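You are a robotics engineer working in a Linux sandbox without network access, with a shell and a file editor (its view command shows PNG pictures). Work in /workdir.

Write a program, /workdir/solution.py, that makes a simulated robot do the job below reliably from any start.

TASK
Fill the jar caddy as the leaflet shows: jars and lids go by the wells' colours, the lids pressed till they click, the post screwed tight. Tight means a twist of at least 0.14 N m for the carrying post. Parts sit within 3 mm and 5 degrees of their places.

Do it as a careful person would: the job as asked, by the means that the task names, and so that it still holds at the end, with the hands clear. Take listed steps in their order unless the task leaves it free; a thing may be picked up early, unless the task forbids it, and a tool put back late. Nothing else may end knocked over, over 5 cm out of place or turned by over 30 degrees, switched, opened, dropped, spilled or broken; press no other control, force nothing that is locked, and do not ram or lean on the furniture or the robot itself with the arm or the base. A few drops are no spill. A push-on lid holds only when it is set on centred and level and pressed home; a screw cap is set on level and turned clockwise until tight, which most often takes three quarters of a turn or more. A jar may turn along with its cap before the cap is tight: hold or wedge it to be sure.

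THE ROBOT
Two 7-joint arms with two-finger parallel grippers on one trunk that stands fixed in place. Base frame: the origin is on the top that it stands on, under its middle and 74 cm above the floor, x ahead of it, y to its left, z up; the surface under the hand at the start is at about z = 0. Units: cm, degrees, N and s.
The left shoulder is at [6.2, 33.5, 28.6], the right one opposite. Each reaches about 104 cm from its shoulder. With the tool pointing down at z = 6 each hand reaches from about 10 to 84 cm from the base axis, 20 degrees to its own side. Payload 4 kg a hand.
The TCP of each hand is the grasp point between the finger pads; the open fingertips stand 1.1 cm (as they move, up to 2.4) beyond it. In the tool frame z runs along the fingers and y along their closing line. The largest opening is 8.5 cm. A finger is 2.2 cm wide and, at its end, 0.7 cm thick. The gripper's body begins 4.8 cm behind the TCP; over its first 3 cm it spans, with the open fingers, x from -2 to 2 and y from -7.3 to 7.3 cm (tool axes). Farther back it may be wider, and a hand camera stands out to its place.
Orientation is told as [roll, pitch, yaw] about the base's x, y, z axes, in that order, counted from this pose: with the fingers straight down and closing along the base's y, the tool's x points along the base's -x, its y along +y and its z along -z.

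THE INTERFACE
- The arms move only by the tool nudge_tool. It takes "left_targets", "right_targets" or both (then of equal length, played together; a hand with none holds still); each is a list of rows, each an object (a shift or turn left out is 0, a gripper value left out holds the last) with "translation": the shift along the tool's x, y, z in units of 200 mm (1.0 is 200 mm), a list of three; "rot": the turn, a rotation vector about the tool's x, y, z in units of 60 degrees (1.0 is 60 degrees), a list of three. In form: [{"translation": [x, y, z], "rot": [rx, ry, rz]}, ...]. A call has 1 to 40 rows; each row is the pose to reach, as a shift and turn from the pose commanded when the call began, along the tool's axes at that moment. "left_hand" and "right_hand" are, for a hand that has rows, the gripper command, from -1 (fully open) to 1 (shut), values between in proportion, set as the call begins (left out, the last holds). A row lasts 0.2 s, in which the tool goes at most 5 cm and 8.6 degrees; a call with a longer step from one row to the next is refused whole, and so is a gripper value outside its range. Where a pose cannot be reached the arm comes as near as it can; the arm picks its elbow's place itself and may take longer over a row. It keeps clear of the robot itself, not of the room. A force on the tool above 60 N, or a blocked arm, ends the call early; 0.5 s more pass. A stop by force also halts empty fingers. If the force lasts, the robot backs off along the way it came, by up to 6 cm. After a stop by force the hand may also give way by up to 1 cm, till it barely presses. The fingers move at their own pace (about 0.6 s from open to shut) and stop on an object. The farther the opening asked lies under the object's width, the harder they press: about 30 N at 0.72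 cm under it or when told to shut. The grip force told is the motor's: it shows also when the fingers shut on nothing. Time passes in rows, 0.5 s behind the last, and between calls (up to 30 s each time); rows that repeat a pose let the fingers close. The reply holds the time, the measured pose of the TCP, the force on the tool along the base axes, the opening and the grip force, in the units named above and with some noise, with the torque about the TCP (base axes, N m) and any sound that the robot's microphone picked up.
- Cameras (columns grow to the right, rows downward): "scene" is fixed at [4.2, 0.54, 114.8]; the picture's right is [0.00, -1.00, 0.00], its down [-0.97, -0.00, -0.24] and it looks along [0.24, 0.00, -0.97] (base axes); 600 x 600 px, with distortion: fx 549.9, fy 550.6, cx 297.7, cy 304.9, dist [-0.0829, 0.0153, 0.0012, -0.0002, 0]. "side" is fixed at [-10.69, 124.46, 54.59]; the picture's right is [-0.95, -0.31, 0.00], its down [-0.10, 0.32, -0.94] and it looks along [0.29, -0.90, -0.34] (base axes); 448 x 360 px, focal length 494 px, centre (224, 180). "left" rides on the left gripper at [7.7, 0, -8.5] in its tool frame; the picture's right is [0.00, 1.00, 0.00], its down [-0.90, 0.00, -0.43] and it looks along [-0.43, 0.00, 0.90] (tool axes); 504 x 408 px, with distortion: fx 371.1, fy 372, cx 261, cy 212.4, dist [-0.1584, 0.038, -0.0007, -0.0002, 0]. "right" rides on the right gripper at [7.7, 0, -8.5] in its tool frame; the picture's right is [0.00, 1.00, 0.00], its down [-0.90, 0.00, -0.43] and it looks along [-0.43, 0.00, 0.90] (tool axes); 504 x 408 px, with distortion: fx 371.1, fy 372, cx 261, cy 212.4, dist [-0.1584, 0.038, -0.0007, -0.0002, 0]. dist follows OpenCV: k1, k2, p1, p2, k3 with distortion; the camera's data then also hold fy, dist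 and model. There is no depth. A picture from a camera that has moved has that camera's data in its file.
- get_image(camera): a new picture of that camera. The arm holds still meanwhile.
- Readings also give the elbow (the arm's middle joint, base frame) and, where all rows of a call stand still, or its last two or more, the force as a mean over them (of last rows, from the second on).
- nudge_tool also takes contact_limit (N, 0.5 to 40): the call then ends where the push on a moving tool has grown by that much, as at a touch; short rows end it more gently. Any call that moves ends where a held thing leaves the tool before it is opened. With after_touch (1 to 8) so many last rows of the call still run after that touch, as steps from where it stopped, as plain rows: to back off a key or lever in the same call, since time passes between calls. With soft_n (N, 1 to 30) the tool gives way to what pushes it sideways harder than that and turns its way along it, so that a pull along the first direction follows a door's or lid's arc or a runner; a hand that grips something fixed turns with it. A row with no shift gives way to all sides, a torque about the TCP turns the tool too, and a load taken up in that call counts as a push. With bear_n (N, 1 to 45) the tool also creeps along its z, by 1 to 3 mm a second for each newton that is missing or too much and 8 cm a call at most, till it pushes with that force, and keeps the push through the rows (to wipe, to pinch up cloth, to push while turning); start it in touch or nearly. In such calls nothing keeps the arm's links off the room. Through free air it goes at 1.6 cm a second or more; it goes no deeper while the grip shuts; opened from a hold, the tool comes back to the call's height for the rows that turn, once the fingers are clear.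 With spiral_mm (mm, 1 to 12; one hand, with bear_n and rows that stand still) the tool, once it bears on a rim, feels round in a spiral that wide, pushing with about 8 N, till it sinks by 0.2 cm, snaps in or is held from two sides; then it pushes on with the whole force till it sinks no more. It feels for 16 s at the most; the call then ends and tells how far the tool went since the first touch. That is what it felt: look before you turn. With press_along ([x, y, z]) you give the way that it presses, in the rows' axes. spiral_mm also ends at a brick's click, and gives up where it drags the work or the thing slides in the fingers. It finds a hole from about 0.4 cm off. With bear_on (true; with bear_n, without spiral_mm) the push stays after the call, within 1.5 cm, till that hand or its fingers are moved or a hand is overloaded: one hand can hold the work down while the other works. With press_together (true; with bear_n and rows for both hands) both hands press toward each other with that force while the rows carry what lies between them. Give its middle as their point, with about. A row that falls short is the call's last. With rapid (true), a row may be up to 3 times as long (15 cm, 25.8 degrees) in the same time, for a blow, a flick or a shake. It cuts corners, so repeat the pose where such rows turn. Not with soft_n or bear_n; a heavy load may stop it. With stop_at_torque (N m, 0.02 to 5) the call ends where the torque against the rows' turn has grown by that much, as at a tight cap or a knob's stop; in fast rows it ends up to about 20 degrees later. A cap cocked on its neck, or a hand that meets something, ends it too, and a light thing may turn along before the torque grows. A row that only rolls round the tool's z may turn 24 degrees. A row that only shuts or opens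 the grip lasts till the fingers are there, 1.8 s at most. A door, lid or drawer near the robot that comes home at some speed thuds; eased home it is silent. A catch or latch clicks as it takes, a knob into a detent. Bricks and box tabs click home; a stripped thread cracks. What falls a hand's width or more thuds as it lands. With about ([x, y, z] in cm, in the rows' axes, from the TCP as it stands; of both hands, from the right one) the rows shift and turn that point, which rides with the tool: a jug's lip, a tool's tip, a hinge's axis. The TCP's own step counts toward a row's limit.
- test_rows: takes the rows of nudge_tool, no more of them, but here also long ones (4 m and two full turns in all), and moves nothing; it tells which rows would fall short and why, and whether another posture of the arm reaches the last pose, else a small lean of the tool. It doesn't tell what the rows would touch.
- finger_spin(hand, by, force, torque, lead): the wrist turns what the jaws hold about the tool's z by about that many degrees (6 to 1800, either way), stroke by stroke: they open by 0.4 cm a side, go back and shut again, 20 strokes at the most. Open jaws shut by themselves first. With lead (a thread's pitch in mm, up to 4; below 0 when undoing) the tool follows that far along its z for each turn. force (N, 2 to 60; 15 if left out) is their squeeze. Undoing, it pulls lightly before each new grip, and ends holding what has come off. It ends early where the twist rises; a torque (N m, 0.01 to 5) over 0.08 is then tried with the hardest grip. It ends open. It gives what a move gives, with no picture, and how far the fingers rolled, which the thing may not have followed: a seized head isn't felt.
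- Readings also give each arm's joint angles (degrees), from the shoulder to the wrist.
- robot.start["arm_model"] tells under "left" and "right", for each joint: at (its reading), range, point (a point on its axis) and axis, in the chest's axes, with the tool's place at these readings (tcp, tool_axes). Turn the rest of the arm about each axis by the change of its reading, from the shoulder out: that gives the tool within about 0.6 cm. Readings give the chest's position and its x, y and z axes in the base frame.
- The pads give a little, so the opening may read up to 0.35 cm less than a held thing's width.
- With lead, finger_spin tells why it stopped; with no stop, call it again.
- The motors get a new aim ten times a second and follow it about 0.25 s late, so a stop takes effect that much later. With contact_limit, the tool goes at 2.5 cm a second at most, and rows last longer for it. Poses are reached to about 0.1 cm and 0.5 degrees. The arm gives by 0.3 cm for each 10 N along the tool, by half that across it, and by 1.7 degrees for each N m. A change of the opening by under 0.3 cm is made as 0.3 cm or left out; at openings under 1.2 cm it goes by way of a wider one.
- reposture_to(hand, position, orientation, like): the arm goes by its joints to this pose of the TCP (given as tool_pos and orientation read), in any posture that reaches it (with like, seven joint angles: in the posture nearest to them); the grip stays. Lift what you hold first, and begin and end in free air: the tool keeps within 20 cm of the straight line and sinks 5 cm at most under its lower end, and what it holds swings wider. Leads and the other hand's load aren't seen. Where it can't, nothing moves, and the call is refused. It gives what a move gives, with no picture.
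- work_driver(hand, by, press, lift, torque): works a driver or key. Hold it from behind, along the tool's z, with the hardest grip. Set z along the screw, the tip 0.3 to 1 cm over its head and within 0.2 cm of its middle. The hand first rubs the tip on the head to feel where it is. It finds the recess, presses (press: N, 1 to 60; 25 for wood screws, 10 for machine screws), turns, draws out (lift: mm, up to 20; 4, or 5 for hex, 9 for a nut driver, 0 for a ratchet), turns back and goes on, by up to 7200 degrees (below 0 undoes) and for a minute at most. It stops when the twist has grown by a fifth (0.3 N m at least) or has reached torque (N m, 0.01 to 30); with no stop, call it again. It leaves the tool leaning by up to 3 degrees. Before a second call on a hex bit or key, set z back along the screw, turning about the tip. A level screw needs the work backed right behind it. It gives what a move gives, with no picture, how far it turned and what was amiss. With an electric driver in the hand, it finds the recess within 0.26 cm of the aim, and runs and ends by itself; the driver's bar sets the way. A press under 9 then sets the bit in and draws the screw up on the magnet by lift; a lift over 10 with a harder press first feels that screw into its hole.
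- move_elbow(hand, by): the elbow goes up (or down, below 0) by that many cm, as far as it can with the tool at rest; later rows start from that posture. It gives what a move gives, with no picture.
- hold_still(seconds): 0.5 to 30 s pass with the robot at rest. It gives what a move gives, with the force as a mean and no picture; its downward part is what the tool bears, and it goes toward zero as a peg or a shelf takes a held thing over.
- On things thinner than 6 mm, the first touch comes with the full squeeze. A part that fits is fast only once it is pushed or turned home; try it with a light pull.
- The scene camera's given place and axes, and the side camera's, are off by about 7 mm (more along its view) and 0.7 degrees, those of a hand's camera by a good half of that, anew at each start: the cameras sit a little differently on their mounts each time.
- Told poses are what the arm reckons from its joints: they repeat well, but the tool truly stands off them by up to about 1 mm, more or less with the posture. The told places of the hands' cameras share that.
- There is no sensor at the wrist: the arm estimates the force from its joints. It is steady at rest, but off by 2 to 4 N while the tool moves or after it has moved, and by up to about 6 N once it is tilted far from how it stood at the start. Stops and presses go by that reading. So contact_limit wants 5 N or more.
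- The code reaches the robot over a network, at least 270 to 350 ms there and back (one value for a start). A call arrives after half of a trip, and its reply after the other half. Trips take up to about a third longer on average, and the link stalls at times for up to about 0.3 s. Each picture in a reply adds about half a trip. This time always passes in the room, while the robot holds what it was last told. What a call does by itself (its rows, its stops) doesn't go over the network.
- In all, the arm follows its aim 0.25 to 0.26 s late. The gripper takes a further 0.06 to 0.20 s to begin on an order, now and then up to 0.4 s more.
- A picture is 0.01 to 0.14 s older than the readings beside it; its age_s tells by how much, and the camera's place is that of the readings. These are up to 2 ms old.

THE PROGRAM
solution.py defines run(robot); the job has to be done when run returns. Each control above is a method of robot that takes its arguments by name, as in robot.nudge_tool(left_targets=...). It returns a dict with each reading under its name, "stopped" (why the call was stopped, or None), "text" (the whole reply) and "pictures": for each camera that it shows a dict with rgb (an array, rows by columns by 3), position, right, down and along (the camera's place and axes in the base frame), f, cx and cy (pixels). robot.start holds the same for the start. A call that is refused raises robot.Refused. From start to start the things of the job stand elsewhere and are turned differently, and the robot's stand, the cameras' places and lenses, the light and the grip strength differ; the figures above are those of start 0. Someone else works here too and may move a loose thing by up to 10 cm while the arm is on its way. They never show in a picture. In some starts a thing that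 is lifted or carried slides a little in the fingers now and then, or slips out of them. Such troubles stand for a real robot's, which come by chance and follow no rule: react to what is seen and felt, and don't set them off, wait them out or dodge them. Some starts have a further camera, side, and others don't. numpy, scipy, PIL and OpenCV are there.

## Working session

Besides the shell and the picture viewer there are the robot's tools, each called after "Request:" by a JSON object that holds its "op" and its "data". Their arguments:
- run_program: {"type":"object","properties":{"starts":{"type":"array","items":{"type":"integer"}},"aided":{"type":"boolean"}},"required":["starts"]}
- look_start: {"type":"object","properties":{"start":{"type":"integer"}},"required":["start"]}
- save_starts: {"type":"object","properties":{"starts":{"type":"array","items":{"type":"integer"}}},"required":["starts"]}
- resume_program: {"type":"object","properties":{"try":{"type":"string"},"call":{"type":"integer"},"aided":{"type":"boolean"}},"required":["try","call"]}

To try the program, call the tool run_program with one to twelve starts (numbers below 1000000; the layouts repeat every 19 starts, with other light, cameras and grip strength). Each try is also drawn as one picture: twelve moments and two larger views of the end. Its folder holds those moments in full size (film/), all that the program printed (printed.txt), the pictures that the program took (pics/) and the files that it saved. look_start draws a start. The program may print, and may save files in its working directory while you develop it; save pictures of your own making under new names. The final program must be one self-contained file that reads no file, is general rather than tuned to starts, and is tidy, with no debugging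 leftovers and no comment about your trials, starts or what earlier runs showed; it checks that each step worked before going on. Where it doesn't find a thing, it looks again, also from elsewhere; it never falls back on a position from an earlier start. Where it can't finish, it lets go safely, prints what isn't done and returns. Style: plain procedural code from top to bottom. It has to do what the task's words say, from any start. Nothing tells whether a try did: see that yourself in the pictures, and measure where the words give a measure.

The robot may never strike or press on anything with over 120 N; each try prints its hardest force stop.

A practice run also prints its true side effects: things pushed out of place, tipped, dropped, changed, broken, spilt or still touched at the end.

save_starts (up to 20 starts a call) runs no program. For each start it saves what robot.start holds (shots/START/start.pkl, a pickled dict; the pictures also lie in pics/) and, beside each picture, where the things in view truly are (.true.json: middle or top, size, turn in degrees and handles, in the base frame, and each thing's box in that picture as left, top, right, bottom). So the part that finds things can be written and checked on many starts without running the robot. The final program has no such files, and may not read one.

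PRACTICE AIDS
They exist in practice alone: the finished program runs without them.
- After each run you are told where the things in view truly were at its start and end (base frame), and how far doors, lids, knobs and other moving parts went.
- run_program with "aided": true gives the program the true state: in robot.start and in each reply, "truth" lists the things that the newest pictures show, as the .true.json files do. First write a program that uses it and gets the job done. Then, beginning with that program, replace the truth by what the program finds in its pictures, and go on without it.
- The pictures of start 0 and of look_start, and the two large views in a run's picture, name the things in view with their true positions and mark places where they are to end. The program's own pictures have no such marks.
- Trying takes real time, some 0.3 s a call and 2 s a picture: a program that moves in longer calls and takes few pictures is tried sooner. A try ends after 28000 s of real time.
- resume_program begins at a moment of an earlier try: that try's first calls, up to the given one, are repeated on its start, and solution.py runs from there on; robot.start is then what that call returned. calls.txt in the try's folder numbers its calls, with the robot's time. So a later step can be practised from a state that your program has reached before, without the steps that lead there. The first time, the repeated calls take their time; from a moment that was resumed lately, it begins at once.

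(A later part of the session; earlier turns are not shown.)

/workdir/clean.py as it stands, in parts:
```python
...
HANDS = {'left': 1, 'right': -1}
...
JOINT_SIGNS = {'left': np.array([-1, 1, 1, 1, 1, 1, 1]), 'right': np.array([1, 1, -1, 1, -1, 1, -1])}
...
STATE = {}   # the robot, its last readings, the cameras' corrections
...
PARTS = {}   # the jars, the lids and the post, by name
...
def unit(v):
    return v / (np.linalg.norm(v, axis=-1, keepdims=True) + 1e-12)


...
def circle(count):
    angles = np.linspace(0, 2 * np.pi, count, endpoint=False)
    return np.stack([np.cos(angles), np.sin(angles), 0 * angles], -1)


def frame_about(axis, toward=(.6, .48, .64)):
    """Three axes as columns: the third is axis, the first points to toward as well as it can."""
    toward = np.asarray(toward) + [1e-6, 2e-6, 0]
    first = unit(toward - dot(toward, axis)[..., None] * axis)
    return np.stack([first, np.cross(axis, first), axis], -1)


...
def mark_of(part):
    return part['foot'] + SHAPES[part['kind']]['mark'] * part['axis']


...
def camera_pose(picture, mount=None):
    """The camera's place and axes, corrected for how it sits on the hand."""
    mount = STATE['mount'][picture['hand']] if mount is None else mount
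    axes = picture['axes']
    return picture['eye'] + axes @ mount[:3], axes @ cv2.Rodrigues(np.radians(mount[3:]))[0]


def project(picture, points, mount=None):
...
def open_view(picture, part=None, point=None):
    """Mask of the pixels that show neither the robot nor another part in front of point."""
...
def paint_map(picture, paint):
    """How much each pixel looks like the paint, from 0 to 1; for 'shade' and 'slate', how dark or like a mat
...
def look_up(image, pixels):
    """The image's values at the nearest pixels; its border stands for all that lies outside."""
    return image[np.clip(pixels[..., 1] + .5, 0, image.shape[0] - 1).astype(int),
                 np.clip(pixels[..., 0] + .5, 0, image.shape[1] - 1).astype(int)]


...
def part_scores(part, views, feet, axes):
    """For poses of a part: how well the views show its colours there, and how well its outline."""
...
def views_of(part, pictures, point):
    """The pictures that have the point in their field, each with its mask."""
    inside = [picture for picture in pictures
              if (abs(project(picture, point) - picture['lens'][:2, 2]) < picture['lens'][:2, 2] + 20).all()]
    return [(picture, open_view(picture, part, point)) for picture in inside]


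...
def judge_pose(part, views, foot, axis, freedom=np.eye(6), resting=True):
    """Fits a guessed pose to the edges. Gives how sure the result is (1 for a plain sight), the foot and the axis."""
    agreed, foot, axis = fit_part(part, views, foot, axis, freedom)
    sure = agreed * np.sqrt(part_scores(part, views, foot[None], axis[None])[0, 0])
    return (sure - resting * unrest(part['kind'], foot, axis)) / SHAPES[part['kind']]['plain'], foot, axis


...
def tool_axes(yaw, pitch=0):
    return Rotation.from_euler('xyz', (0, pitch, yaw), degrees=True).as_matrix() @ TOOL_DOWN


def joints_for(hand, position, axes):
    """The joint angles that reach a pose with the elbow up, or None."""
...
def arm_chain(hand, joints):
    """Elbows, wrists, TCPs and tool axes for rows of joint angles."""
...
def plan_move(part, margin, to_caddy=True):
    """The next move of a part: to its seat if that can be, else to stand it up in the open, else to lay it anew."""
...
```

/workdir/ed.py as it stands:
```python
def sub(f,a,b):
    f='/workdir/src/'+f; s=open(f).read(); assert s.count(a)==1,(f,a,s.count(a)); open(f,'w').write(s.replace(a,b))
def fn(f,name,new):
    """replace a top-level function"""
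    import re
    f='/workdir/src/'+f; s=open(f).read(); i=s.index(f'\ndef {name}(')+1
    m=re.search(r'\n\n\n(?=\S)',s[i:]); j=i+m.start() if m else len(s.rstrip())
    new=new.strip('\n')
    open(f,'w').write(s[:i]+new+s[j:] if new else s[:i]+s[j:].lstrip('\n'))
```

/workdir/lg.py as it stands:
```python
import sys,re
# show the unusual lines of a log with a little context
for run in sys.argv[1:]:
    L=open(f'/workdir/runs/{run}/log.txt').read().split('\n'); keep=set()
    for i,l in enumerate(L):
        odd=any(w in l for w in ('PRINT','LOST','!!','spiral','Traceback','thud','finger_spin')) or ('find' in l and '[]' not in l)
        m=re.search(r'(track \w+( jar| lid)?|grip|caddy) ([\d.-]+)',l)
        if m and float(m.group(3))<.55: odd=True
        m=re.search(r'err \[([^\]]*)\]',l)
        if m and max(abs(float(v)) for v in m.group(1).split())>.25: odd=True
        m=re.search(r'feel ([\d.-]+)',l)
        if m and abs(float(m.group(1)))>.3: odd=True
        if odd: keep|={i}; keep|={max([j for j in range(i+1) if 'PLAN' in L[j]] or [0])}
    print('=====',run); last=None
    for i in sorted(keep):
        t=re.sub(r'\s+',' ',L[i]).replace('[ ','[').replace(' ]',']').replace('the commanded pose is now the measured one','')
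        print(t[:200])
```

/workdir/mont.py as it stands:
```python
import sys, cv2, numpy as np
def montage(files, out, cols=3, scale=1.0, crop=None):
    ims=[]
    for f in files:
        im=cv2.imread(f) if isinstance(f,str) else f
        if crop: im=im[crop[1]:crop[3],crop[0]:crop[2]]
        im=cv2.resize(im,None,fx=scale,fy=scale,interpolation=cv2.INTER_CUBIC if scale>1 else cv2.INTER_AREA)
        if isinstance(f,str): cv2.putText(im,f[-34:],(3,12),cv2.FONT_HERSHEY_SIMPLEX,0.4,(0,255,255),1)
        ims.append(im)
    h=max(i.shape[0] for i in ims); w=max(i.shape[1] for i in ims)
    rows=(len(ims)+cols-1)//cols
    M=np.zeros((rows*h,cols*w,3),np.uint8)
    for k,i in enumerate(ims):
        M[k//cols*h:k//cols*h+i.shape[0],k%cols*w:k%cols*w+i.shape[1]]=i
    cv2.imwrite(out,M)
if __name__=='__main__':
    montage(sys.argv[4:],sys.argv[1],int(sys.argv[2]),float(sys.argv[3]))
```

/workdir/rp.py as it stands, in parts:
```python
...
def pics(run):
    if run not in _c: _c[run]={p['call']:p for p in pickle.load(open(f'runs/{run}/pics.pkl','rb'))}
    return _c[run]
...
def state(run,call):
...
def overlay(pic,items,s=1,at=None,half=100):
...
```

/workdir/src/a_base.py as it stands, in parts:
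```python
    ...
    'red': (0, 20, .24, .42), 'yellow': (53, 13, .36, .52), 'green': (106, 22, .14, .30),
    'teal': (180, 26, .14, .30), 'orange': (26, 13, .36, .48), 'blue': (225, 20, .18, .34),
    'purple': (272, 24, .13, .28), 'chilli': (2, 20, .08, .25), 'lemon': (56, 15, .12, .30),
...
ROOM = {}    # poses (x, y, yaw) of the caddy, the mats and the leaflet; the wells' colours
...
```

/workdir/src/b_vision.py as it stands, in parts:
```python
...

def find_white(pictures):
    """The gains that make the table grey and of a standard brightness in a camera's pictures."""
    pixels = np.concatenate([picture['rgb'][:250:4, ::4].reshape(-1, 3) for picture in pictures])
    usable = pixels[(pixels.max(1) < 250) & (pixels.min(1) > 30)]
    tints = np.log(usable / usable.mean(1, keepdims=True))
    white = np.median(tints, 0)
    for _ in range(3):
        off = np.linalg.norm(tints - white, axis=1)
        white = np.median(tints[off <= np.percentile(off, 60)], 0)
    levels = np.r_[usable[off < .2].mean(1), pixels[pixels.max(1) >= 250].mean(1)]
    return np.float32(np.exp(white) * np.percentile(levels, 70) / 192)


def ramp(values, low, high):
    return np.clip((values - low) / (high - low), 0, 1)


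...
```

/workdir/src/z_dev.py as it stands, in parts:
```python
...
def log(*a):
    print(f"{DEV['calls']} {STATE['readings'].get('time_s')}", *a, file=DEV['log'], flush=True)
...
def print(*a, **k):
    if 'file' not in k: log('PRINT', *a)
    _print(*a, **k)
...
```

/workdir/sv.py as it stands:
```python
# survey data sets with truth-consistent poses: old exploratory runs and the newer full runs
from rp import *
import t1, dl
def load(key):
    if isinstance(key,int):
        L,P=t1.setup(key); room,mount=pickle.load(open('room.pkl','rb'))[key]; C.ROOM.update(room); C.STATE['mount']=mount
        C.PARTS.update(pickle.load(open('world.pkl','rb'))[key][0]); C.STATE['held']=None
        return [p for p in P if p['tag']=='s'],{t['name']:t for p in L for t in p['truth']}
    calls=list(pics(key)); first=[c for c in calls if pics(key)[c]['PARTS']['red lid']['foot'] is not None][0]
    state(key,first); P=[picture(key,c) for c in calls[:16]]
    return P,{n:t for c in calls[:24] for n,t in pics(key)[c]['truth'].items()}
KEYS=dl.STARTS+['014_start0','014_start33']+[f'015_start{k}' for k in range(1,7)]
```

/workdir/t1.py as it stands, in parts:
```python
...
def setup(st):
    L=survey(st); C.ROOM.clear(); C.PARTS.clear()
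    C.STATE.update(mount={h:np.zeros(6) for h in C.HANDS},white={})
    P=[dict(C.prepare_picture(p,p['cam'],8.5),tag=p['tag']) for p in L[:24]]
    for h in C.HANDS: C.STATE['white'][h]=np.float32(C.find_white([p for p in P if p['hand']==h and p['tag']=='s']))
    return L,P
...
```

View /workdir/v/a.png

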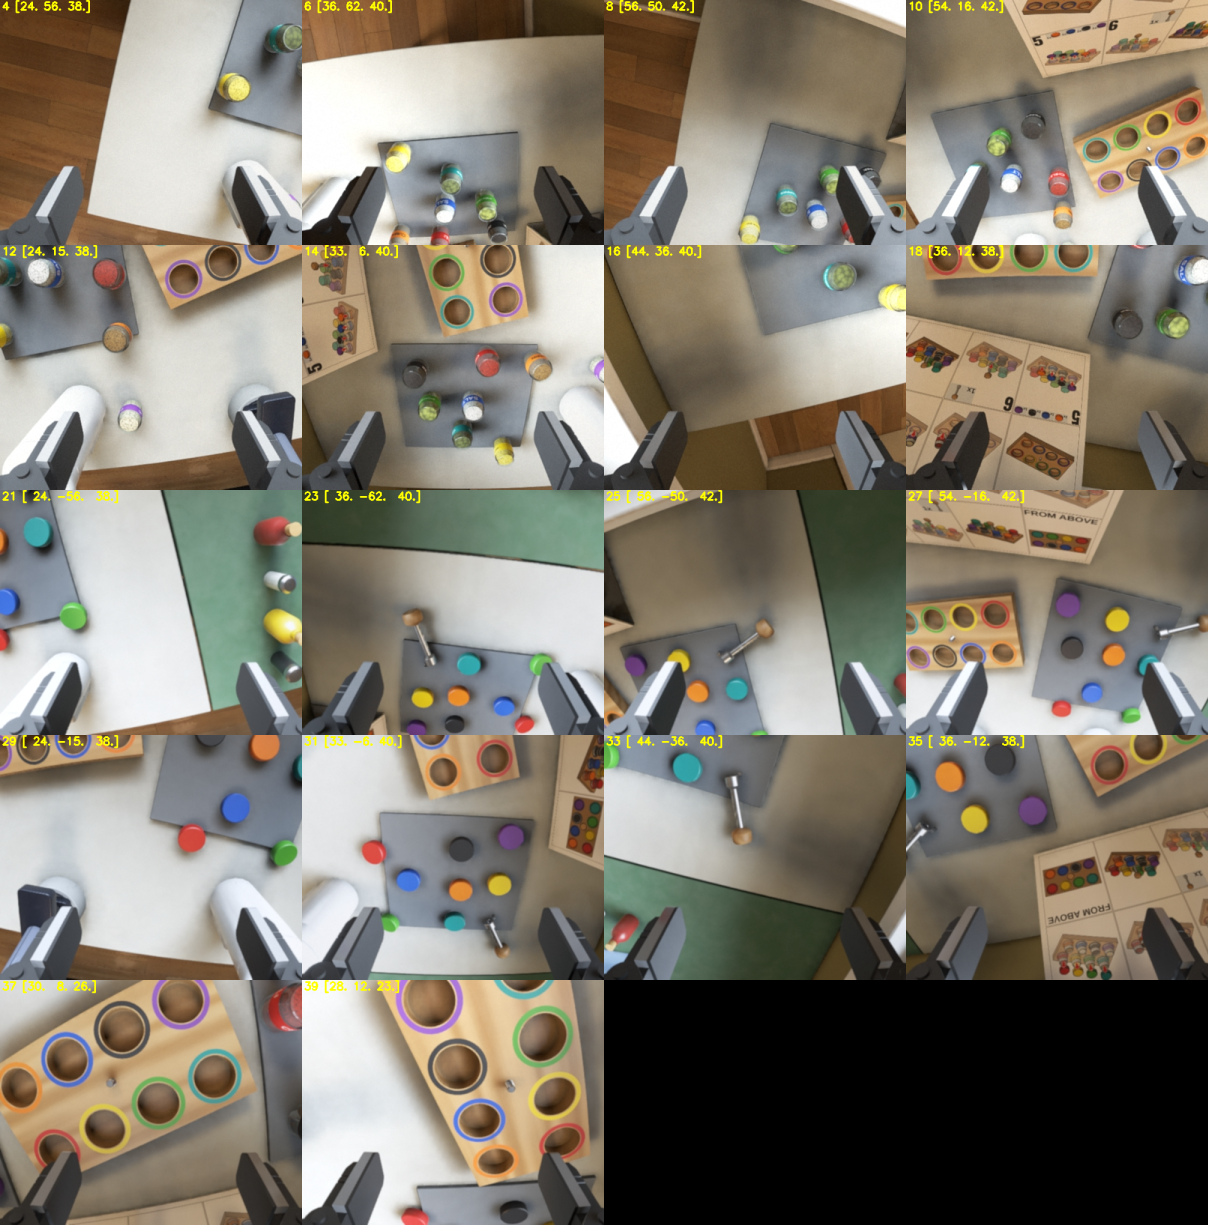

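```bash
cd /workdir; export OMP_NUM_THREADS=1 OPENBLAS_NUM_THREADS=1; cat u7.py; cat > w1.py <<'E'
from sv import *
def white2(pictures,x1=42):
    spots=np.stack(np.meshgrid(np.arange(12,x1,.7),np.arange(-48,48,.7),0),-1).reshape(-1,3)
    pixels=[]
    for p in pictures:
        u=C.project(p,spots); pixels.append(C.look_up(p['rgb'],u)[C.look_up(C.open_view(p),u)>0])
    pixels=np.concatenate(pixels)
    usable = pixels[(pixels.max(1) < 250) & (pixels.min(1) > 30)]
    tints = np.log(usable / usable.mean(1, keepdims=True))
    white = np.median(tints, 0)
    for _ in range(3):
        off = np.linalg.norm(tints - white, axis=1)
        white = np.median(tints[off <= np.percentile(off, 60)], 0)
    levels = np.r_[usable[off < .2].mean(1), pixels[pixels.max(1) >= 250].mean(1)]
    return np.float32(np.exp(white) * np.percentile(levels, 60) / 192)
def one(key):
    P,T=load(key); out=f'{key!s:12}'
    parts=dict(C.PARTS); C.PARTS.clear()
    W0=dict(C.STATE['white']); W1={h:white2([p for p in P if p['hand']==h]) for h in C.HANDS}; C.PARTS.update(parts)
    for W in (W0,W1):
        C.STATE['white']=W
        for p in P: p['maps']={}
        sc={n:C.part_scores(p,C.views_of(p,P,C.mark_of(p)),p['foot'][None],p['axis'][None])[0,0] for n,p in C.PARTS.items() if p['foot'] is not None}
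        j=[v for n,v in sc.items() if 'jar' in n]; l=[v for n,v in sc.items() if 'lid' in n]
        out+=f" | {W['left']} {W['right']} j {np.mean(j):.2f} {min(j):.2f} l {np.mean(l):.2f} {min(l):.2f} p {sc.get('post',0):.2f}"
    return out
if __name__=='__main__':
    from multiprocessing import Pool
    for o in Pool(2).imap(one,KEYS): print(o)
E
time python w1.py
```

```text
from sv import *
def one(key):
    P,T=load(key); out={}
    for n,p in C.PARTS.items():
        t=T.get(tname(p))
        if p['foot'] is None or t and np.linalg.norm(C.mark_of(p)-t['centre'])>2: continue
        V=C.views_of(p,P,C.mark_of(p)); ag=C.fit_part(p,V,p['foot'],p['axis'],np.eye(6))[0]; sc=C.part_scores(p,V,p['foot'][None],p['axis'][None])[:,0]
        local,normals,areas,paints=C.face_points(p['kind']); S={}
        for pic,m in V:
            eye=C.camera_pose(pic)[0]; F=C.frame_about(p['axis'],eye-p['foot']); X=p['foot']+local@F.T; u=C.project(pic,X)
            ok=(C.dot(normals@F.T,C.unit(eye-X))>.4)&(C.look_up(m,u)>0)
            for pa in set(paints):
                if pa!='metal': S.setdefault(C.paint_of(p,pa),[]).append(np.c_[C.look_up(pic['maps']['hue'],u),C.look_up(pic['maps']['saturation'],u),C.look_up(C.paint_map(pic,C.paint_of(p,pa)),u)][ok&(paints==pa)])
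        out[n]=(ag,*sc,{k:np.vstack(v) for k,v in S.items()})
    return out
from multiprocessing import Pool
R=Pool(2).map(one,KEYS); pickle.dump(R,open('v/col.pkl','wb'))
for n in R[0]:
    A=np.array([r[n][:3] for r in R if n in r]); s=A[:,0]*np.sqrt(A[:,1])/C.SHAPES[n.split()[-1]]['plain']
    o=f"{n:11s} agree {np.percentile(A[:,0],[0,50])} col {np.percentile(A[:,1],[0,50])} outl {np.percentile(A[:,2],[0,50])} sure {np.percentile(s,[0,10,50])}"
    for k in R[0][n][3]:
        v=np.vstack([r[n][3][k] for r in R if n in r]); h=C.PAINTS.get(k,(0,))[0]
        o+=f" | {k} h{(np.percentile((v[:,0]-h+180)%360-180,[10,50,90])+h).round()} s{np.percentile(v[:,1],[10,50,90])}"
    print(o)
38           | [1.218 1.12  1.017] [1.179 1.087 1.023] j 0.75 0.61 l 0.89 0.77 p 0.83 | [1.215 1.12  1.06 ] [1.18  1.092 1.04 ] j 0.75 0.66 l 0.89 0.77 p 0.83
20           | [1.098 1.055 0.997] [1.144 1.086 1.008] j 0.81 0.70 l 0.91 0.83 p 0.84 | [1.138 1.101 1.086] [1.24  1.182 1.103] j 0.80 0.72 l 0.91 0.84 p 0.84
21           | [1.043 0.93  0.805] [1.285 1.22  1.095] j 0.78 0.71 l 0.85 0.42 p 0.71 | [1.04  0.981 0.927] [1.309 1.317 1.317] j 0.81 0.76 l 0.85 0.62 p 0.76
22           | [1.058 1.007 0.936] [0.883 0.829 0.773] j 0.79 0.56 l 0.92 0.87 p 0.88 | [0.984 0.967 0.949] [0.895 0.847 0.8  ] j 0.81 0.67 l 0.92 0.88 p 0.89
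23           | [1.226 1.096 0.946] [0.973 0.936 0.874] j 0.72 0.48 l 0.90 0.77 p 0.82 | [0.985 0.934 0.892] [0.917 0.886 0.842] j 0.76 0.67 l 0.89 0.77 p 0.82
24           | [1.119 1.059 1.004] [1.055 0.997 0.963] j 0.81 0.71 l 0.91 0.80 p 0.82 | [1.118 1.068 1.023] [1.136 1.075 1.038] j 0.81 0.73 l 0.90 0.79 p 0.82
25           | [1.084 1.066 1.012] [1.005 0.992 0.941] j 0.80 0.74 l 0.91 0.82 p 0.84 | [1.1   1.08  1.028] [1.043 1.032 0.983] j 0.80 0.73 l 0.91 0.82 p 0.85
26           | [1.047 1.011 0.987] [0.958 0.946 0.938] j 0.79 0.71 l 0.91 0.82 p 0.84 | [1.1   1.07  1.052] [1.02  1.011 1.004] j 0.78 0.72 l 0.91 0.82 p 0.84
27           | [0.998 0.947 0.903] [1.02  0.999 0.949] j 0.80 0.72 l 0.91 0.78 p 0.80 | [1.061 1.012 0.968] [1.06  1.043 0.995] j 0.80 0.71 l 0.91 0.78 p 0.80
28           | [0.987 0.918 0.834] [0.987 0.936 0.864] j 0.73 0.45 l 0.90 0.75 p 0.89 | [1.055 0.989 0.915] [0.868 0.826 0.769] j 0.72 0.48 l 0.90 0.72 p 0.90
48           | [1.04  1.042 1.022] [0.969 0.968 0.949] j 0.82 0.76 l 0.91 0.84 p 0.81 | [0.958 0.963 0.953] [0.963 0.962 0.945] j 0.83 0.76 l 0.91 0.83 p 0.81
30           | [0.997 0.969 0.941] [0.99  0.973 0.927] j 0.81 0.74 l 0.91 0.82 p 0.70 | [0.953 0.929 0.913] [0.988 0.971 0.927] j 0.81 0.73 l 0.91 0.82 p 0.70
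31           | [0.879 0.923 0.911] [0.757 0.757 0.757] j 0.64 0.41 l 0.90 0.85 p 0.80 | [0.757 0.846 0.901] [1.012 1.016 1.019] j 0.76 0.57 l 0.90 0.84 p 0.80
32           | [0.92  0.897 0.896] [1.014 1.001 0.964] j 0.83 0.73 l 0.92 0.86 p 0.81 | [0.937 0.919 0.92 ] [0.933 0.922 0.898] j 0.82 0.74 l 0.93 0.87 p 0.82
33           | [0.961 0.953 0.951] [1.06  1.042 1.032] j 0.82 0.74 l 0.92 0.88 p 0.88 | [1.007 1.011 1.029] [1.159 1.135 1.151] j 0.82 0.76 l 0.91 0.87 p 0.88
34           | [1.005 1.025 1.018] [1.007 1.044 1.058] j 0.76 0.58 l 0.90 0.80 p 0.76 | [1.031 1.051 1.043] [0.944 0.982 1.004] j 0.76 0.58 l 0.90 0.81 p 0.77
35           | [0.989 0.982 0.956] [1.032 1.019 1.011] j 0.80 0.75 l 0.92 0.85 p 0.73 | [1.044 1.04  1.019] [0.976 0.967 0.966] j 0.80 0.72 l 0.92 0.85 p 0.73
36           | [0.967 0.896 0.808] [0.895 0.868 0.746] j 0.82 0.72 l 0.92 0.86 p 0.82 | [1.055 1.003 0.94 ] [1.019 0.99  0.851] j 0.81 0.69 l 0.92 0.86 p 0.81
37           | [0.977 0.972 0.93 ] [1.059 1.043 0.987] j 0.83 0.75 l 0.90 0.80 p 0.81 | [0.963 0.967 0.949] [1.115 1.099 1.042] j 0.83 0.74 l 0.90 0.80 p 0.81
014_start0   | [0.795 0.783 0.772] [0.878 0.863 0.844] j 0.78 0.68 l 0.90 0.79 p 0.82 | [0.752 0.754 0.767] [0.843 0.837 0.835] j 0.80 0.73 l 0.90 0.83 p 0.82
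014_start33  | [0.943 0.936 0.934] [1.034 1.018 1.007] j 0.81 0.74 l 0.92 0.86 p 0.86 | [0.984 0.989 1.005] [1.168 1.143 1.16 ] j 0.82 0.75 l 0.91 0.86 p 0.86
015_start1   | [1.176 1.19  1.191] [1.08  1.107 1.128] j 0.80 0.66 l 0.91 0.81 p 0.82 | [1.14  1.156 1.161] [1.117 1.148 1.173] j 0.80 0.66 l 0.91 0.81 p 0.82
015_start2   | [0.929 0.901 0.862] [1.121 1.122 1.1  ] j 0.84 0.76 l 0.90 0.76 p 0.76 | [0.876 0.854 0.826] [1.123 1.123 1.104] j 0.84 0.76 l 0.90 0.77 p 0.76
015_start3   | [1.048 1.066 1.052] [1.073 1.05  1.013] j 0.78 0.59 l 0.91 0.79 p 0.81 | [1.078 1.101 1.092] [1.039 1.02  0.987] j 0.77 0.60 l 0.91 0.79 p 0.82
015_start4   | [0.991 0.883 0.722] [1.003 1.015 1.006] j 0.52 0.27 l 0.88 0.70 p 0.82 | [0.84  0.85  0.845] [0.813 0.823 0.832] j 0.75 0.66 l 0.87 0.65 p 0.83
015_start5   | [0.988 0.949 0.854] [0.904 0.893 0.818] j 0.84 0.74 l 0.92 0.87 p 0.74 | [0.987 0.965 0.897] [0.945 0.939 0.867] j 0.83 0.77 l 0.92 0.86 p 0.74
015_start6   | [1.09  1.071 1.015] [1.137 1.11  1.045] j 0.74 0.61 l 0.91 0.85 p 0.84 | [1.108 1.093 1.049] [1.108 1.082 1.018] j 0.74 0.62 l 0.91 0.85 p 0.85
real	0m37.072s
user	1m7.729s
sys	0m2.978s
```

```bash
cd /workdir; export OMP_NUM_THREADS=1 OPENBLAS_NUM_THREADS=1; python - <<'E'
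from ed import *
fn('b_vision.py','find_white','''
def find_white(pictures):
    """The gains that make the table before the robot grey and of a standard brightness in a camera's pictures."""
    spots = np.stack(np.meshgrid(np.arange(12, 42, .7), np.arange(-48, 48, .7), 0), -1).reshape(-1, 3)
    pixels = np.concatenate([look_up(picture['rgb'], places)[look_up(open_view(picture), places) > 0]
                             for picture in pictures for places in [project(picture, spots)]])
    glaring = pixels.max(1) >= 250
    usable = pixels[~glaring & (pixels.min(1) > 30)]
    tints = np.log(usable / usable.mean(1, keepdims=True))
    white = np.median(tints, 0)
    for _ in range(3):
        off = np.linalg.norm(tints - white, axis=1)
        white = np.median(tints[off <= np.percentile(off, 60)], 0)
    levels = np.r_[usable[off < .2].mean(1), pixels[glaring].mean(1)]
    return np.float32(np.exp(white) * np.percentile(levels, 60) / 192)
''')
sub('a_base.py',"'orange': (26, 13, .36, .48)","'orange': (28, 14, .34, .47)")
E
python build.py
cat > sv.py <<'E'
# survey data sets with truth-consistent poses: old exploratory runs and the newer full runs
from rp import *
import t1, dl
def load(key):
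    if isinstance(key,int):
        L,P=t1.setup(key); room,mount=pickle.load(open('room.pkl','rb'))[key]; C.ROOM.update(room); C.STATE['mount']=mount
        C.PARTS.update(pickle.load(open('world.pkl','rb'))[key][0]); C.STATE['held']=None
        return [p for p in P if p['tag']=='s'],{t['name']:t for p in L for t in p['truth']}
    calls=list(pics(key)); first=[c for c in calls if pics(key)[c]['PARTS']['red lid']['foot'] is not None][0]
    state(key,first); P=[picture(key,c) for c in calls[:16]]; parts=dict(C.PARTS); C.PARTS.clear()
    C.STATE['white']={h:C.find_white([p for p in P if p['hand']==h]) for h in C.HANDS}; C.PARTS.update(parts)
    return P,{n:t for c in calls[:24] for n,t in pics(key)[c]['truth'].items()}
KEYS=dl.STARTS+['014_start0','014_start33']+[f'015_start{k}' for k in range(1,7)]
E
python u7.py; python - <<'E'
from sv import *
R=pickle.load(open('v/col.pkl','rb'))
for k,r in zip(KEYS,R):
    print(k,[(n,round(v[0],2),round(v[1],2),{a:(np.median(b[:,:2],0)).round(2) for a,b in v[3].items()}) for n,v in r.items() if v[1]<.62])
E
```

```text
red jar     agree [0.794 0.833] col [0.821 0.862] outl [0.515 0.552] sure [0.982 1.    1.028] | red h[-0.  2.  3.] s[0.44  0.585 0.667] | chilli h[2. 5. 7.] s[0.234 0.51  0.557]
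yellow jar  agree [0.784 0.891] col [0.521 0.826] outl [0.379 0.561] sure [0.849 0.892 1.057] | yellow h[50. 54. 58.] s[0.48  0.674 0.735] | lemon h[52. 55. 58.] s[0.283 0.443 0.527]
green jar   agree [0.765 0.815] col [0.719 0.824] outl [0.467 0.501] sure [0.886 0.924 0.986] | green h[ 96. 102. 108.] s[0.373 0.438 0.484] | herb h[65. 68. 79.] s[0.181 0.344 0.396]
teal jar    agree [0.763 0.799] col [0.664 0.749] outl [0.438 0.495] sure [0.865 0.885 0.92 ] | teal h[170. 178. 182.] s[0.334 0.482 0.591] | herb h[ 63.  68. 108.] s[0.084 0.246 0.306]
orange jar  agree [0.796 0.866] col [0.559 0.757] outl [0.375 0.539] sure [0.855 0.961 0.999] | orange h[23. 27. 34.] s[0.518 0.588 0.641] | cumin h[31. 35. 38.] s[0.123 0.321 0.38 ]
blue jar    agree [0.739 0.785] col [0.751 0.814] outl [0.478 0.534] sure [0.865 0.893 0.935] | blue h[223. 225. 229.] s[0.281 0.432 0.56 ] | pale h[-162. -131.   58.] s[0.01  0.023 0.09 ]
black jar   agree [0.683 0.786] col [0.66  0.865] outl [0.304 0.493] sure [0.772 0.856 0.967] | black h[-33.  19.  39.] s[0.023 0.068 0.126]
purple jar  agree [0.748 0.808] col [0.65  0.781] outl [0.363 0.474] sure [0.833 0.887 0.939] | purple h[265. 272. 279.] s[0.28  0.362 0.422] | pale h[26. 54. 75.] s[0.045 0.084 0.122]
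red lid     agree [0.753 0.965] col [0.909 0.921] outl [0.596 0.736] sure [0.808 0.973 1.025] | red h[1. 2. 4.] s[0.543 0.631 0.666]
yellow lid  agree [0.716 0.873] col [0.767 0.87 ] outl [0.7   0.785] sure [0.728 0.827 0.899] | yellow h[48. 51. 55.] s[0.504 0.678 0.763]
green lid   agree [0.727 0.951] col [0.827 0.913] outl [0.622 0.693] sure [0.77  0.922 1.01 ] | green h[102. 106. 111.] s[0.384 0.474 0.503]
teal lid    agree [0.773 0.896] col [0.903 0.94 ] outl [0.644 0.689] sure [0.819 0.894 0.96 ] | teal h[177. 180. 182.] s[0.429 0.574 0.632]
orange lid  agree [0.772 0.921] col [0.711 0.871] outl [0.674 0.776] sure [0.723 0.894 0.951] | orange h[22. 29. 33.] s[0.51  0.608 0.67 ]
blue lid    agree [0.801 0.948] col [0.859 0.936] outl [0.647 0.722] sure [0.87  0.93  1.021] | blue h[222. 224. 227.] s[0.458 0.554 0.585]
black lid   agree [0.829 0.939] col [0.935 0.957] outl [0.584 0.669] sure [0.902 0.941 1.023] | black h[-126.  -41.   16.] s[0.018 0.034 0.062]
purple lid  agree [0.629 0.852] col [0.645 0.894] outl [0.551 0.65 ] sure [0.629 0.825 0.893] | purple h[270. 275. 282.] s[0.317 0.387 0.428]
post        agree [0.591 0.74 ] col [0.7   0.818] outl [0.293 0.353] sure [0.886 1.021 1.157] | wood h[28. 30. 34.] s[0.262 0.352 0.422]
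38 []
20 []
21 []
22 []
23 []
24 []
25 []
26 []
27 []
28 [('yellow jar', np.float64(0.91), np.float64(0.52), {'yellow': array([57.63,  0.48], dtype=float32), 'lemon': array([56.  ,  0.28], dtype=float32)}), ('orange jar', np.float64(0.94), np.float64(0.56), {'orange': array([34.36,  0.51], dtype=float32), 'cumin': array([38.45,  0.16], dtype=float32)})]
48 []
30 []
31 [('yellow jar', np.float64(0.85), np.float64(0.57), {'yellow': array([54.47,  0.43], dtype=float32), 'lemon': array([54.83,  0.35], dtype=float32)})]
32 []
33 []
34 []
35 []
36 []
37 []
014_start0 []
014_start33 []
015_start1 []
015_start2 []
015_start3 []
015_start4 []
015_start5 []
015_start6 []
```

```bash
cd /workdir; export OMP_NUM_THREADS=1 OPENBLAS_NUM_THREADS=1; python lg.py 015_start1 015_start2 | cut -c1-170 | head -90
```

```text
===== 015_start1
80 225.3 PLAN green jar left 0 final from [46.16 36.88 0.8] [0. 0. 1.] room 3.7/6.4 1.2
92 247.9 feel 1.55 True [-0.2, -0.2, -1.4]
93 266.5 nudge_tool {'bear_n': 10, 'spiral_mm': 4} None None [35.99, 2.73, 5.96] [-2.3, -1.5, 5.2] 
181 465.8 PLAN red lid left 12 final from [22.63 -14.93 0.65] [-0.3 -0.01 0.95] room 1.1/6.7 2.0
184 470.7 track yellow lid 0.38 [0.1 -0. 0.] err [0.13 0.01 0.] tilt 0/0
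184 470.7 LOST yellow lid [46.53 -20.49 1.6]
184 470.7 track black lid 0.49 [0.13 -0.03 0.] err [0.14 0.02 0.] tilt 0/0
191 499.6 find [('yellow lid', array([46.52, -20.48, 0.8]))]
191 499.6 PLAN red lid left 12 final from [22.67 -14.96 0.65] [-0.3 -0.01 0.95] room 1.0/6.7 2.0
195 513.5 track yellow lid 0.38 [0.1 0.01 0.] err [0.12 0.03 0.] tilt 0/0
195 513.5 LOST yellow lid [46.52 -20.48 1.6]
195 513.5 track black lid 0.50 [0.01 0.02 0.] err [0.15 0.04 0.] tilt 0/0
247 631.0 find [('yellow lid', array([46.54, -20.48, 0.8]))]
345 819.9 PLAN blue lid right -12 final from [28.04 -22.16 0.8] [0. 0. 1.] room 1.1/6.7 2.1
354 837.8 LOST blue lid [34.88 -15.82 15.84]
354 837.8 !! reposture_to the blue lid slipped out stopped (right hand): the held thing left the tool; 
354 837.8 PRINT the blue lid slipped out
361 862.3 find [('blue lid', array([16.41, -13.98, 0.]))]
361 862.3 PLAN blue lid left 0 final from [16.41 -13.98 0.] [0. 0. 1.] room 1.4/6.7 1.8
374 893.5 feel 1.04 True [-0.4, 0.0, 0.8]
375 910.9 nudge_tool {'bear_n': 10, 'spiral_mm': 4} None None [44.46, 9.11, 9.97] [0.1, -1.2, 7.4] 
380 918.3 feel 1.09 True [0.7, -0.8, -0.3]
381 935.7 nudge_tool {'bear_n': 10, 'spiral_mm': 4} None None [44.43, 9.03, 9.95] [-0.9, 0.3, 7.5] 
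386 943.0 feel 1.11 True [0.1, -0.8, -0.8]
387 960.3 nudge_tool {'bear_n': 10, 'spiral_mm': 4} None None [44.44, 8.99, 9.97] [-0.6, -2.7, 7.8] 
392 967.6 feel 1.13 True [1.1, -0.9, -0.2]
393 985.0 nudge_tool {'bear_n': 10, 'spiral_mm': 4} None None [44.31, 8.94, 9.96] [-0.8, -2.5, 8.0] 
393 985.0 PRINT the blue lid didn't go in
396 988.6 grip 0.65 [-0.21 0. -0.14] 0.4 w 4.41 err [-0.06 -0.26 0.38] tilt 0/180
398 994.3 feel 0.34 True [1.4, 0.6, 0.6]
400 998.1 PLAN blue lid left 0 final from [26.48 6.81 0.] [0. 0. 1.] room 1.4/6.7 1.8
412 1018.1 feel 1.06 True [0.6, 0.8, -0.1]
413 1035.5 nudge_tool {'bear_n': 10, 'spiral_mm': 4} None None [44.28, 8.97, 9.95] [-0.1, -2.8, 7.9] 
418 1042.8 feel 1.07 True [0.8, -0.3, 0.0]
419 1060.1 nudge_tool {'bear_n': 10, 'spiral_mm': 4} None None [44.43, 8.96, 9.93] [0.5, -0.7, 6.2] 
424 1067.6 feel 1.09 True [0.4, 0.6, 0.5]
425 1085.0 nudge_tool {'bear_n': 10, 'spiral_mm': 4} None None [44.34, 8.93, 9.91] [-2.2, -1.5, 6.4] 
430 1092.2 feel 1.11 True [0.3, -0.2, -0.1]
431 1109.6 nudge_tool {'bear_n': 10, 'spiral_mm': 4} None None [44.43, 8.96, 9.93] [0.4, -0.2, 7.2] 
431 1109.6 PRINT the blue lid didn't go in
438 1123.5 PLAN blue lid left 0 final from [26.44 6.91 0.] [0. 0. 1.] room 1.4/6.7 1.8
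450 1143.4 feel 1.02 True [1.4, -0.5, -1.0]
451 1160.8 nudge_tool {'bear_n': 10, 'spiral_mm': 4} None None [44.45, 9.0, 9.96] [0.3, -2.9, 6.3] 
456 1168.2 feel 1.07 True [1.0, -1.0, 0.2]
457 1185.6 nudge_tool {'bear_n': 10, 'spiral_mm': 4} None None [44.34, 9.0, 9.95] [-1.6, -2.8, 7.3] 
462 1192.8 feel 1.10 True [1.2, -0.5, -0.5]
463 1210.2 nudge_tool {'bear_n': 10, 'spiral_mm': 4} None None [44.37, 8.99, 9.97] [1.2, 0.0, 7.0] 
468 1217.7 feel 1.08 True [-0.4, -0.5, -0.9]
469 1235.2 nudge_tool {'bear_n': 10, 'spiral_mm': 4} None None [44.43, 8.91, 9.93] [0.5, -1.5, 6.4] 
469 1235.2 PRINT the blue lid didn't go in
476 1248.5 PLAN blue lid left 0 final from [26.48 6.88 0.] [0. 0. 1.] room 1.4/6.7 1.8
488 1268.2 feel 1.03 True [-0.6, 0.1, -0.7]
489 1285.5 nudge_tool {'bear_n': 10, 'spiral_mm': 4} None None [44.28, 8.93, 10.01] [-1.8, -2.8, 6.1] 
494 1292.8 feel 1.04 True [1.3, 0.1, -0.7]
495 1310.2 nudge_tool {'bear_n': 10, 'spiral_mm': 4} None None [44.38, 9.02, 9.98] [-0.2, -1.1, 7.1] 
500 1317.5 feel 1.07 True [0.3, -0.6, -0.9]
501 1335.0 nudge_tool {'bear_n': 10, 'spiral_mm': 4} None None [44.34, 9.1, 9.97] [-1.2, -3.6, 6.1] 
506 1342.1 feel 1.09 True [1.1, -1.2, -0.6]
507 1359.5 nudge_tool {'bear_n': 10, 'spiral_mm': 4} None None [44.34, 9.02, 9.97] [0.2, -3.1, 7.4] 
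507 1359.5 PRINT the blue lid didn't go in
514 1372.9 PLAN blue lid left 0 final from [26.53 6.79 0.] [0. 0. 1.] room 1.4/6.7 1.8
526 1393.0 feel 1.01 True [0.8, -0.8, -0.1]
527 1410.4 nudge_tool {'bear_n': 10, 'spiral_mm': 4} None None [44.34, 9.07, 9.93] [-1.7, -1.2, 7.7] 
532 1417.8 feel 1.10 True [0.7, -1.3, 0.5]
533 1435.2 nudge_tool {'bear_n': 10, 'spiral_mm': 4} None None [44.45, 9.1, 9.93] [-0.7, -2.0, 7.7] 
538 1442.5 feel 1.10 True [0.0, 0.0, -0.1]
539 1459.9 nudge_tool {'bear_n': 10, 'spiral_mm': 4} None None [44.38, 9.1, 9.91] [-2.0, -0.1, 7.8] 
542 1462.4 grip 0.69 [-0.15 0. -0.13] 0.0 w 4.41 err [-0.02 -0.16 0.37] tilt 1/177
544 1466.9 feel 1.32 True [-0.2, -0.5, -0.6]
545 1484.3 nudge_tool {'bear_n': 10, 'spiral_mm': 4} None None [44.33, 8.74, 9.98] [-0.2, -1.8, 5.6] 
545 1484.3 PRINT the blue lid didn't go in
548 1488.1 grip 0.69 [-0.03 -0. -0.02] 0.8 w 4.41 err [-0.03 -0.2 0.36] tilt 1/180
550 1494.0 feel 0.36 True [1.0, -1.5, 0.0]
552 1497.7 PLAN blue lid left 0 final from [26.53 6.86 0.] [0. 0. 1.] room 1.4/6.7 1.8
564 1517.7 feel 1.04 True [-0.4, 0.2, 0.1]
565 1535.1 nudge_tool {'bear_n': 10, 'spiral_mm': 4} None None [44.39, 9.16, 9.95] [-1.9, -2.4, 8.7] 
570 1542.1 feel 1.09 True [-0.9, -0.5, 1.1]
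571 1559.5 nudge_tool {'bear_n': 10, 'spiral_mm': 4} None None [44.42, 8.9, 9.97] [1.3, -1.6, 5.9] 
576 1566.7 feel 1.09 True [-0.3, 0.5, 1.0]
577 1584.1 nudge_tool {'bear_n': 10, 'spiral_mm': 4} None None [44.46, 9.08, 9.97] [-0.3, -1.5, 7.9] 
582 1591.5 feel 1.11 True [0.4, -0.5, -0.8]
583 1608.9 nudge_tool {'bear_n': 10, 'spiral_mm': 4} None None [44.42, 8.92, 9.94] [0.6, -1.2, 7.6] 
583 1608.9 PRINT the blue lid didn't go in
590 1622.8 PLAN blue lid left 0 final from [26.51 6.83 0.] [0. 0. 1.] room 1.4/6.7 1.8
602 1643.2 feel 1.03 True [1.9, -0.8, 0.0]
603 1660.6 nudge_tool {'bear_n': 10, 'spiral_mm': 4} None None [44.35, 9.0, 9.91] [-1.3, -3.8, 6.1] 
608 1667.9 feel 1.03 True [-0.5, -1.0, 0.7]
609 1685.3 nudge_tool {'bear_n': 10, 'spiral_mm': 4} None None [44.37, 8.94, 9.89] [-1.4, -1.4, 6.5] 
614 1692.3 feel 1.08 True [-0.8, -0.4, 1.3]
```

```bash
cd /workdir; export OMP_NUM_THREADS=1 OPENBLAS_NUM_THREADS=1; cat > w2.py <<'E'
from rp import *
ims=[]
for run,name,calls in (('015_start1','blue lid',(356,359,361,364,372,396,404,338,348)),('015_start2','teal lid',range(288,346))):
    for c in calls:
        if c not in pics(run): continue
        pic,d=state(run,c)
        T=[t for n,t in d['truth'].items() if 'lid' in n and t['tilt']>90] or [d['truth'].get(name)]
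        if not T[0]: continue
        at=np.array(T[0]['centre']); dist=np.linalg.norm(at-pic['eye']); half=int(min(371*4.2/dist,150))
        u=C.project(pic,at)
        if (abs(u-[252,204])>[240,195]).any(): continue
        im=cv2.resize(overlay(pic,[],1,at,half),(240,240),interpolation=cv2.INTER_CUBIC); cv2.putText(im,f"{c} {dist:.0f} {T[0]['name']} {T[0]['tilt']}",(3,16),0,.5,(0,255,255),1); ims.append(im)
print(len(ims)); montage(ims[:20],'v/a.png',5,1)
E
python w2.py
```

```text
14
```

View /workdir/v/a.png

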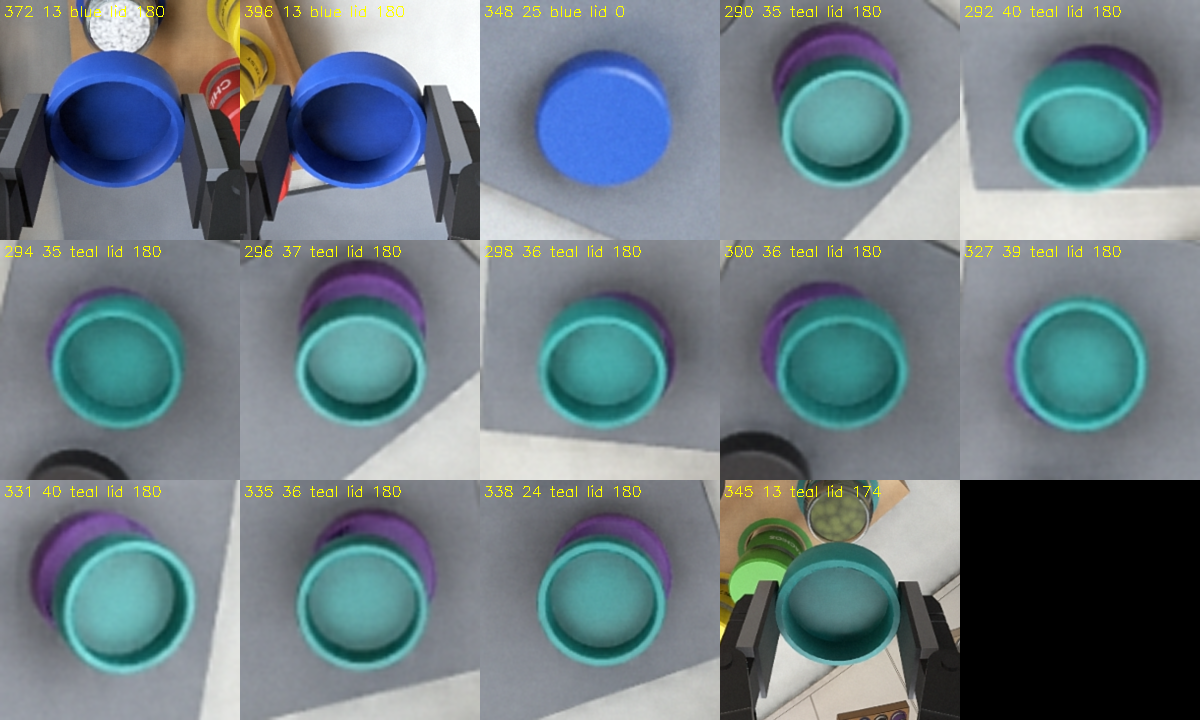

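```bash
cd /workdir; export OMP_NUM_THREADS=1 OPENBLAS_NUM_THREADS=1; ls runs/015_start1; sed -n 350,356p runs/015_start1/calls.txt | cut -c1-400; cat > w3.py <<'E'
from sv import *
def contrast(pic,mask,foot,axis):
    eye=C.camera_pose(pic)[0]; facing=C.unit(eye-foot-.8*axis)@axis
    face=foot+1.6*(facing>0)*axis
    radii=np.array([1.2,1.4,1.55,1.7,1.8,1.95,2.05])
    u=C.project(pic,face+(C.circle(24)@C.frame_about(axis).T)[:,None]*radii[:,None])
    C.paint_map(pic,'shade'); sh=C.look_up(pic['maps']['shade'],u); seen=C.look_up(mask,u).min(1)>0
    if seen.sum()<8 or abs(facing)<.3: return None
    sh=sh[seen]
    a=sh[:,:5].max(1)-sh[:,5:].min(1)
    b=np.ptp(sh[:,:6],axis=1)
    c=sh[:,:5].mean(1)-sh[:,5:].mean(1)
    return np.linalg.norm(eye-foot),facing,np.median(a),np.median(b),np.median(c),np.percentile(a,75),np.percentile(b,75)
def one(key):
    P,T=load(key); out=[]
    for n,p in C.PARTS.items():
        if p['kind']=='lid' and p['foot'] is not None:
            for pic,m in C.views_of(p,P,C.mark_of(p)):
                r=contrast(pic,m,p['foot'],p['axis'])
                if r: out.append((key,0,n,0,r))
    if isinstance(key,str):
        for c in list(pics(key))[24:]:
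            pic,d=state(key,c)
            for n,p in C.PARTS.items():
                if p['kind']=='lid' and p['foot'] is not None and not p['placed'] and np.linalg.norm(p['foot']-pic['eye'])<(28 if not(key=='015_start2' and n=='teal lid') else 50):
                    V=C.views_of(p,[pic],C.mark_of(p))
                    if not V: continue
                    s,f,a=C.judge_pose(p,V,p['foot'],p['axis'],.3*np.eye(6),resting=False)
                    r=contrast(*V[0],f,a)
                    if r and s>.45: out.append((key,c,n,int(key=='015_start1' and n=='blue lid' and c>354 or key=='015_start2' and n=='teal lid' and c>287),r))
    return out
if __name__=='__main__':
    from multiprocessing import Pool
    R=sum(Pool(2).map(one,KEYS,1),[]); pickle.dump(R,open('v/hol.pkl','wb'))
    for name,sel in (('far',lambda r:r[4][0]>29),('mid',lambda r:18<r[4][0]<=29),('hand',lambda r:r[4][0]<=18)):
        for pos in (0,1):
            A=np.array([r[4] for r in R if sel(r) and r[3]==pos])
            print(name,pos,len(A)); 
            if len(A): print(np.percentile(A[:,2:],[0,5,50,95,99,100],axis=0).T)
E
time python w3.py
```

```text
calls.txt
film
film.png
log.txt
pics
pics.pkl
printed.txt
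solution.py
350 828.5 s nudge_tool
351 831.8 s nudge_tool
352 833.8 s nudge_tool
353 835.6 s nudge_tool
354 837.8 s reposture_to
355 840.0 s nudge_tool
356 845.0 s reposture_to
far 0 1069
[[-0.14  -0.054 -0.012  0.056  0.203  0.559]
 [ 0.006  0.018  0.044  0.102  0.153  0.305]
 [-0.333 -0.118 -0.055  0.019  0.116  0.326]
 [-0.089 -0.024  0.004  0.149  0.394  1.144]
 [ 0.007  0.029  0.073  0.167  0.343  1.083]]
far 1 17
[[0.36  0.494 0.631 0.802 0.937 0.97 ]
 [0.306 0.374 0.446 0.572 0.672 0.697]
 [0.128 0.185 0.374 0.508 0.613 0.639]
 [0.581 0.644 0.862 1.219 1.257 1.266]
 [0.418 0.458 0.611 0.876 0.883 0.884]]
mid 0 141
[[-0.01  -0.003  0.009  0.034  0.042  0.05 ]
 [ 0.005  0.012  0.025  0.055  0.078  0.089]
 [-0.045 -0.036 -0.014  0.002  0.011  0.02 ]
 [ 0.003  0.006  0.02   0.06   0.076  0.138]
 [ 0.006  0.015  0.04   0.076  0.109  0.127]]
mid 1 15
[[0.444 0.604 0.787 0.885 0.916 0.923]
 [0.482 0.484 0.592 0.758 0.845 0.867]
 [0.16  0.307 0.44  0.521 0.53  0.533]
 [1.16  1.174 1.274 1.478 1.496 1.501]
 [0.675 0.701 0.958 1.178 1.271 1.295]]
hand 0 69
[[-0.147 -0.036  0.031  0.16   0.228  0.229]
 [ 0.007  0.032  0.091  0.211  0.356  0.447]
 [-0.383 -0.183 -0.001  0.069  0.108  0.113]
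 [-0.024 -0.004  0.075  0.275  0.339  0.376]
 [ 0.009  0.055  0.145  0.322  0.571  0.675]]
hand 1 70
[[0.837 0.866 1.36  1.772 1.793 1.803]
 [0.745 0.795 1.022 1.634 1.722 1.724]
 [0.372 0.378 0.728 1.245 1.275 1.285]
 [1.657 1.696 2.176 2.479 2.498 2.514]
 [1.374 1.428 1.802 2.177 2.221 2.237]]
real	0m28.099s
user	0m47.927s
sys	0m2.439s
```

```bash
cd /workdir; export OMP_NUM_THREADS=1 OPENBLAS_NUM_THREADS=1; grep -h -B6 "slipped out st" runs/01[45]_start*/log.txt | grep -E "PLAN|LOST|!!" | cut -c1-150; cat > w4.py <<'E'
from rp import *
def setarm(h,p,R):
    C.STATE['readings'].update({h+'_joint angles':C.joints_for(h,p,R)*C.JOINT_SIGNS[h],h+'_grip_width':8.5})
for run,call,name,lean,stop in (('015_start1',348,'blue lid',-12,[34.88,-15.82,15.84]),('015_start2',281,'teal lid',None,None)):
    call=max(c for c in pics(run) if c<=call+3)
    pic,d=state(run,call); h=d['hand']; p=C.PARTS[name]
    for g,s in C.HANDS.items(): setarm(g,np.array([30.,55*s,32]),C.tool_axes(170*s))
    L=[l for l in open(f'runs/{run}/log.txt') if 'LOST '+name in l][0]; stop=np.array(L.split('[')[1].split(']')[0].split(),float)
    pl=C.plan_move(p,.45); print(pl['hand'],h,pl['grip']['lean'],pl['pick']['axes'][:,0],d['pose'][1][:,0])
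    a=pl['pick']['joints'][2]; b=pl['put']['joints'][2]
    pos,ax=C.arm_chain(h,np.linspace(a,b,200))[2:]; g=pl['grip']; m=pos+ax@(g['foot']+.8*g['axis'])
    k=np.linalg.norm(m-stop,axis=1).argmin(); print(k,m[k],stop,m[0],m[-1],m[:,2].min(),m[:,2].max(), 'line',m[0]+(m[-1]-m[0])*((stop-m[0])@(m[-1]-m[0]))/np.sum((m[-1]-m[0])**2))
E
python w4.py
```

```text
345 819.9 PLAN blue lid right -12 final from [ 28.04 -22.16   0.8 ] [0. 0. 1.] room 1.1/6.7 2.1
354 837.8   LOST blue lid [ 34.88 -15.82  15.84]
354 837.8 !! reposture_to the blue lid slipped out stopped (right hand): the held thing left the tool; the commanded pose is now the measured one
67 200.1 PLAN yellow jar left 12 final from [26.42 48.71  0.8 ] [0. 0. 1.] room 6.2/6.4 1.1
75 215.6   LOST yellow jar [26.38 48.67 15.56]
75 215.6 !! nudge_tool the yellow jar slipped out stopped in row 4 (left hand): the held thing left the tool; the commanded pose is now the measured o
278 666.7 PLAN teal lid right 0 final from [ 37.03 -30.57   0.8 ] [0. 0. 1.] room 1.3/6.7 2.1
287 684.5   LOST teal lid [ 44.16 -20.81  16.21]
287 684.5 !! reposture_to the teal lid slipped out stopped (right hand): the held thing left the tool; the commanded pose is now the measured one
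360 789.0 PLAN post right -90 to [ 40.55 -30.45   1.95] [0.71 0.71 0.06] from [ 51.86 -47.33   1.08] [-0.82  0.54  0.16] room 0.7/3.4 2.4
368 806.8   LOST post [ 43.44 -42.09  16.25]
368 806.8 !! nudge_tool the post slipped out stopped in row 5 (right hand): the held thing left the tool; the commanded pose is now the measured one
right right -12 [ 0.86  0.46 -0.21] [ 0.86  0.47 -0.21]
50 [ 34.85 -15.78  15.77] [ 34.88 -15.82  15.84] [ 28.04 -22.16  15.09] [44.3   8.85 15.09] 15.092449995935853 15.967255759982914 line [ 32.12 -14.38  15.09]
right right 0 [0.5  0.87 0.  ] [ 0.26  0.97 -0.  ]
52 [ 44.23 -20.72  16.22] [ 44.16 -20.81  16.21] [ 37.03 -30.57  15.19] [40.51 17.17 15.19] 15.194039956158031 16.499394625823538 line [ 37.78 -20.34  15.19]
```

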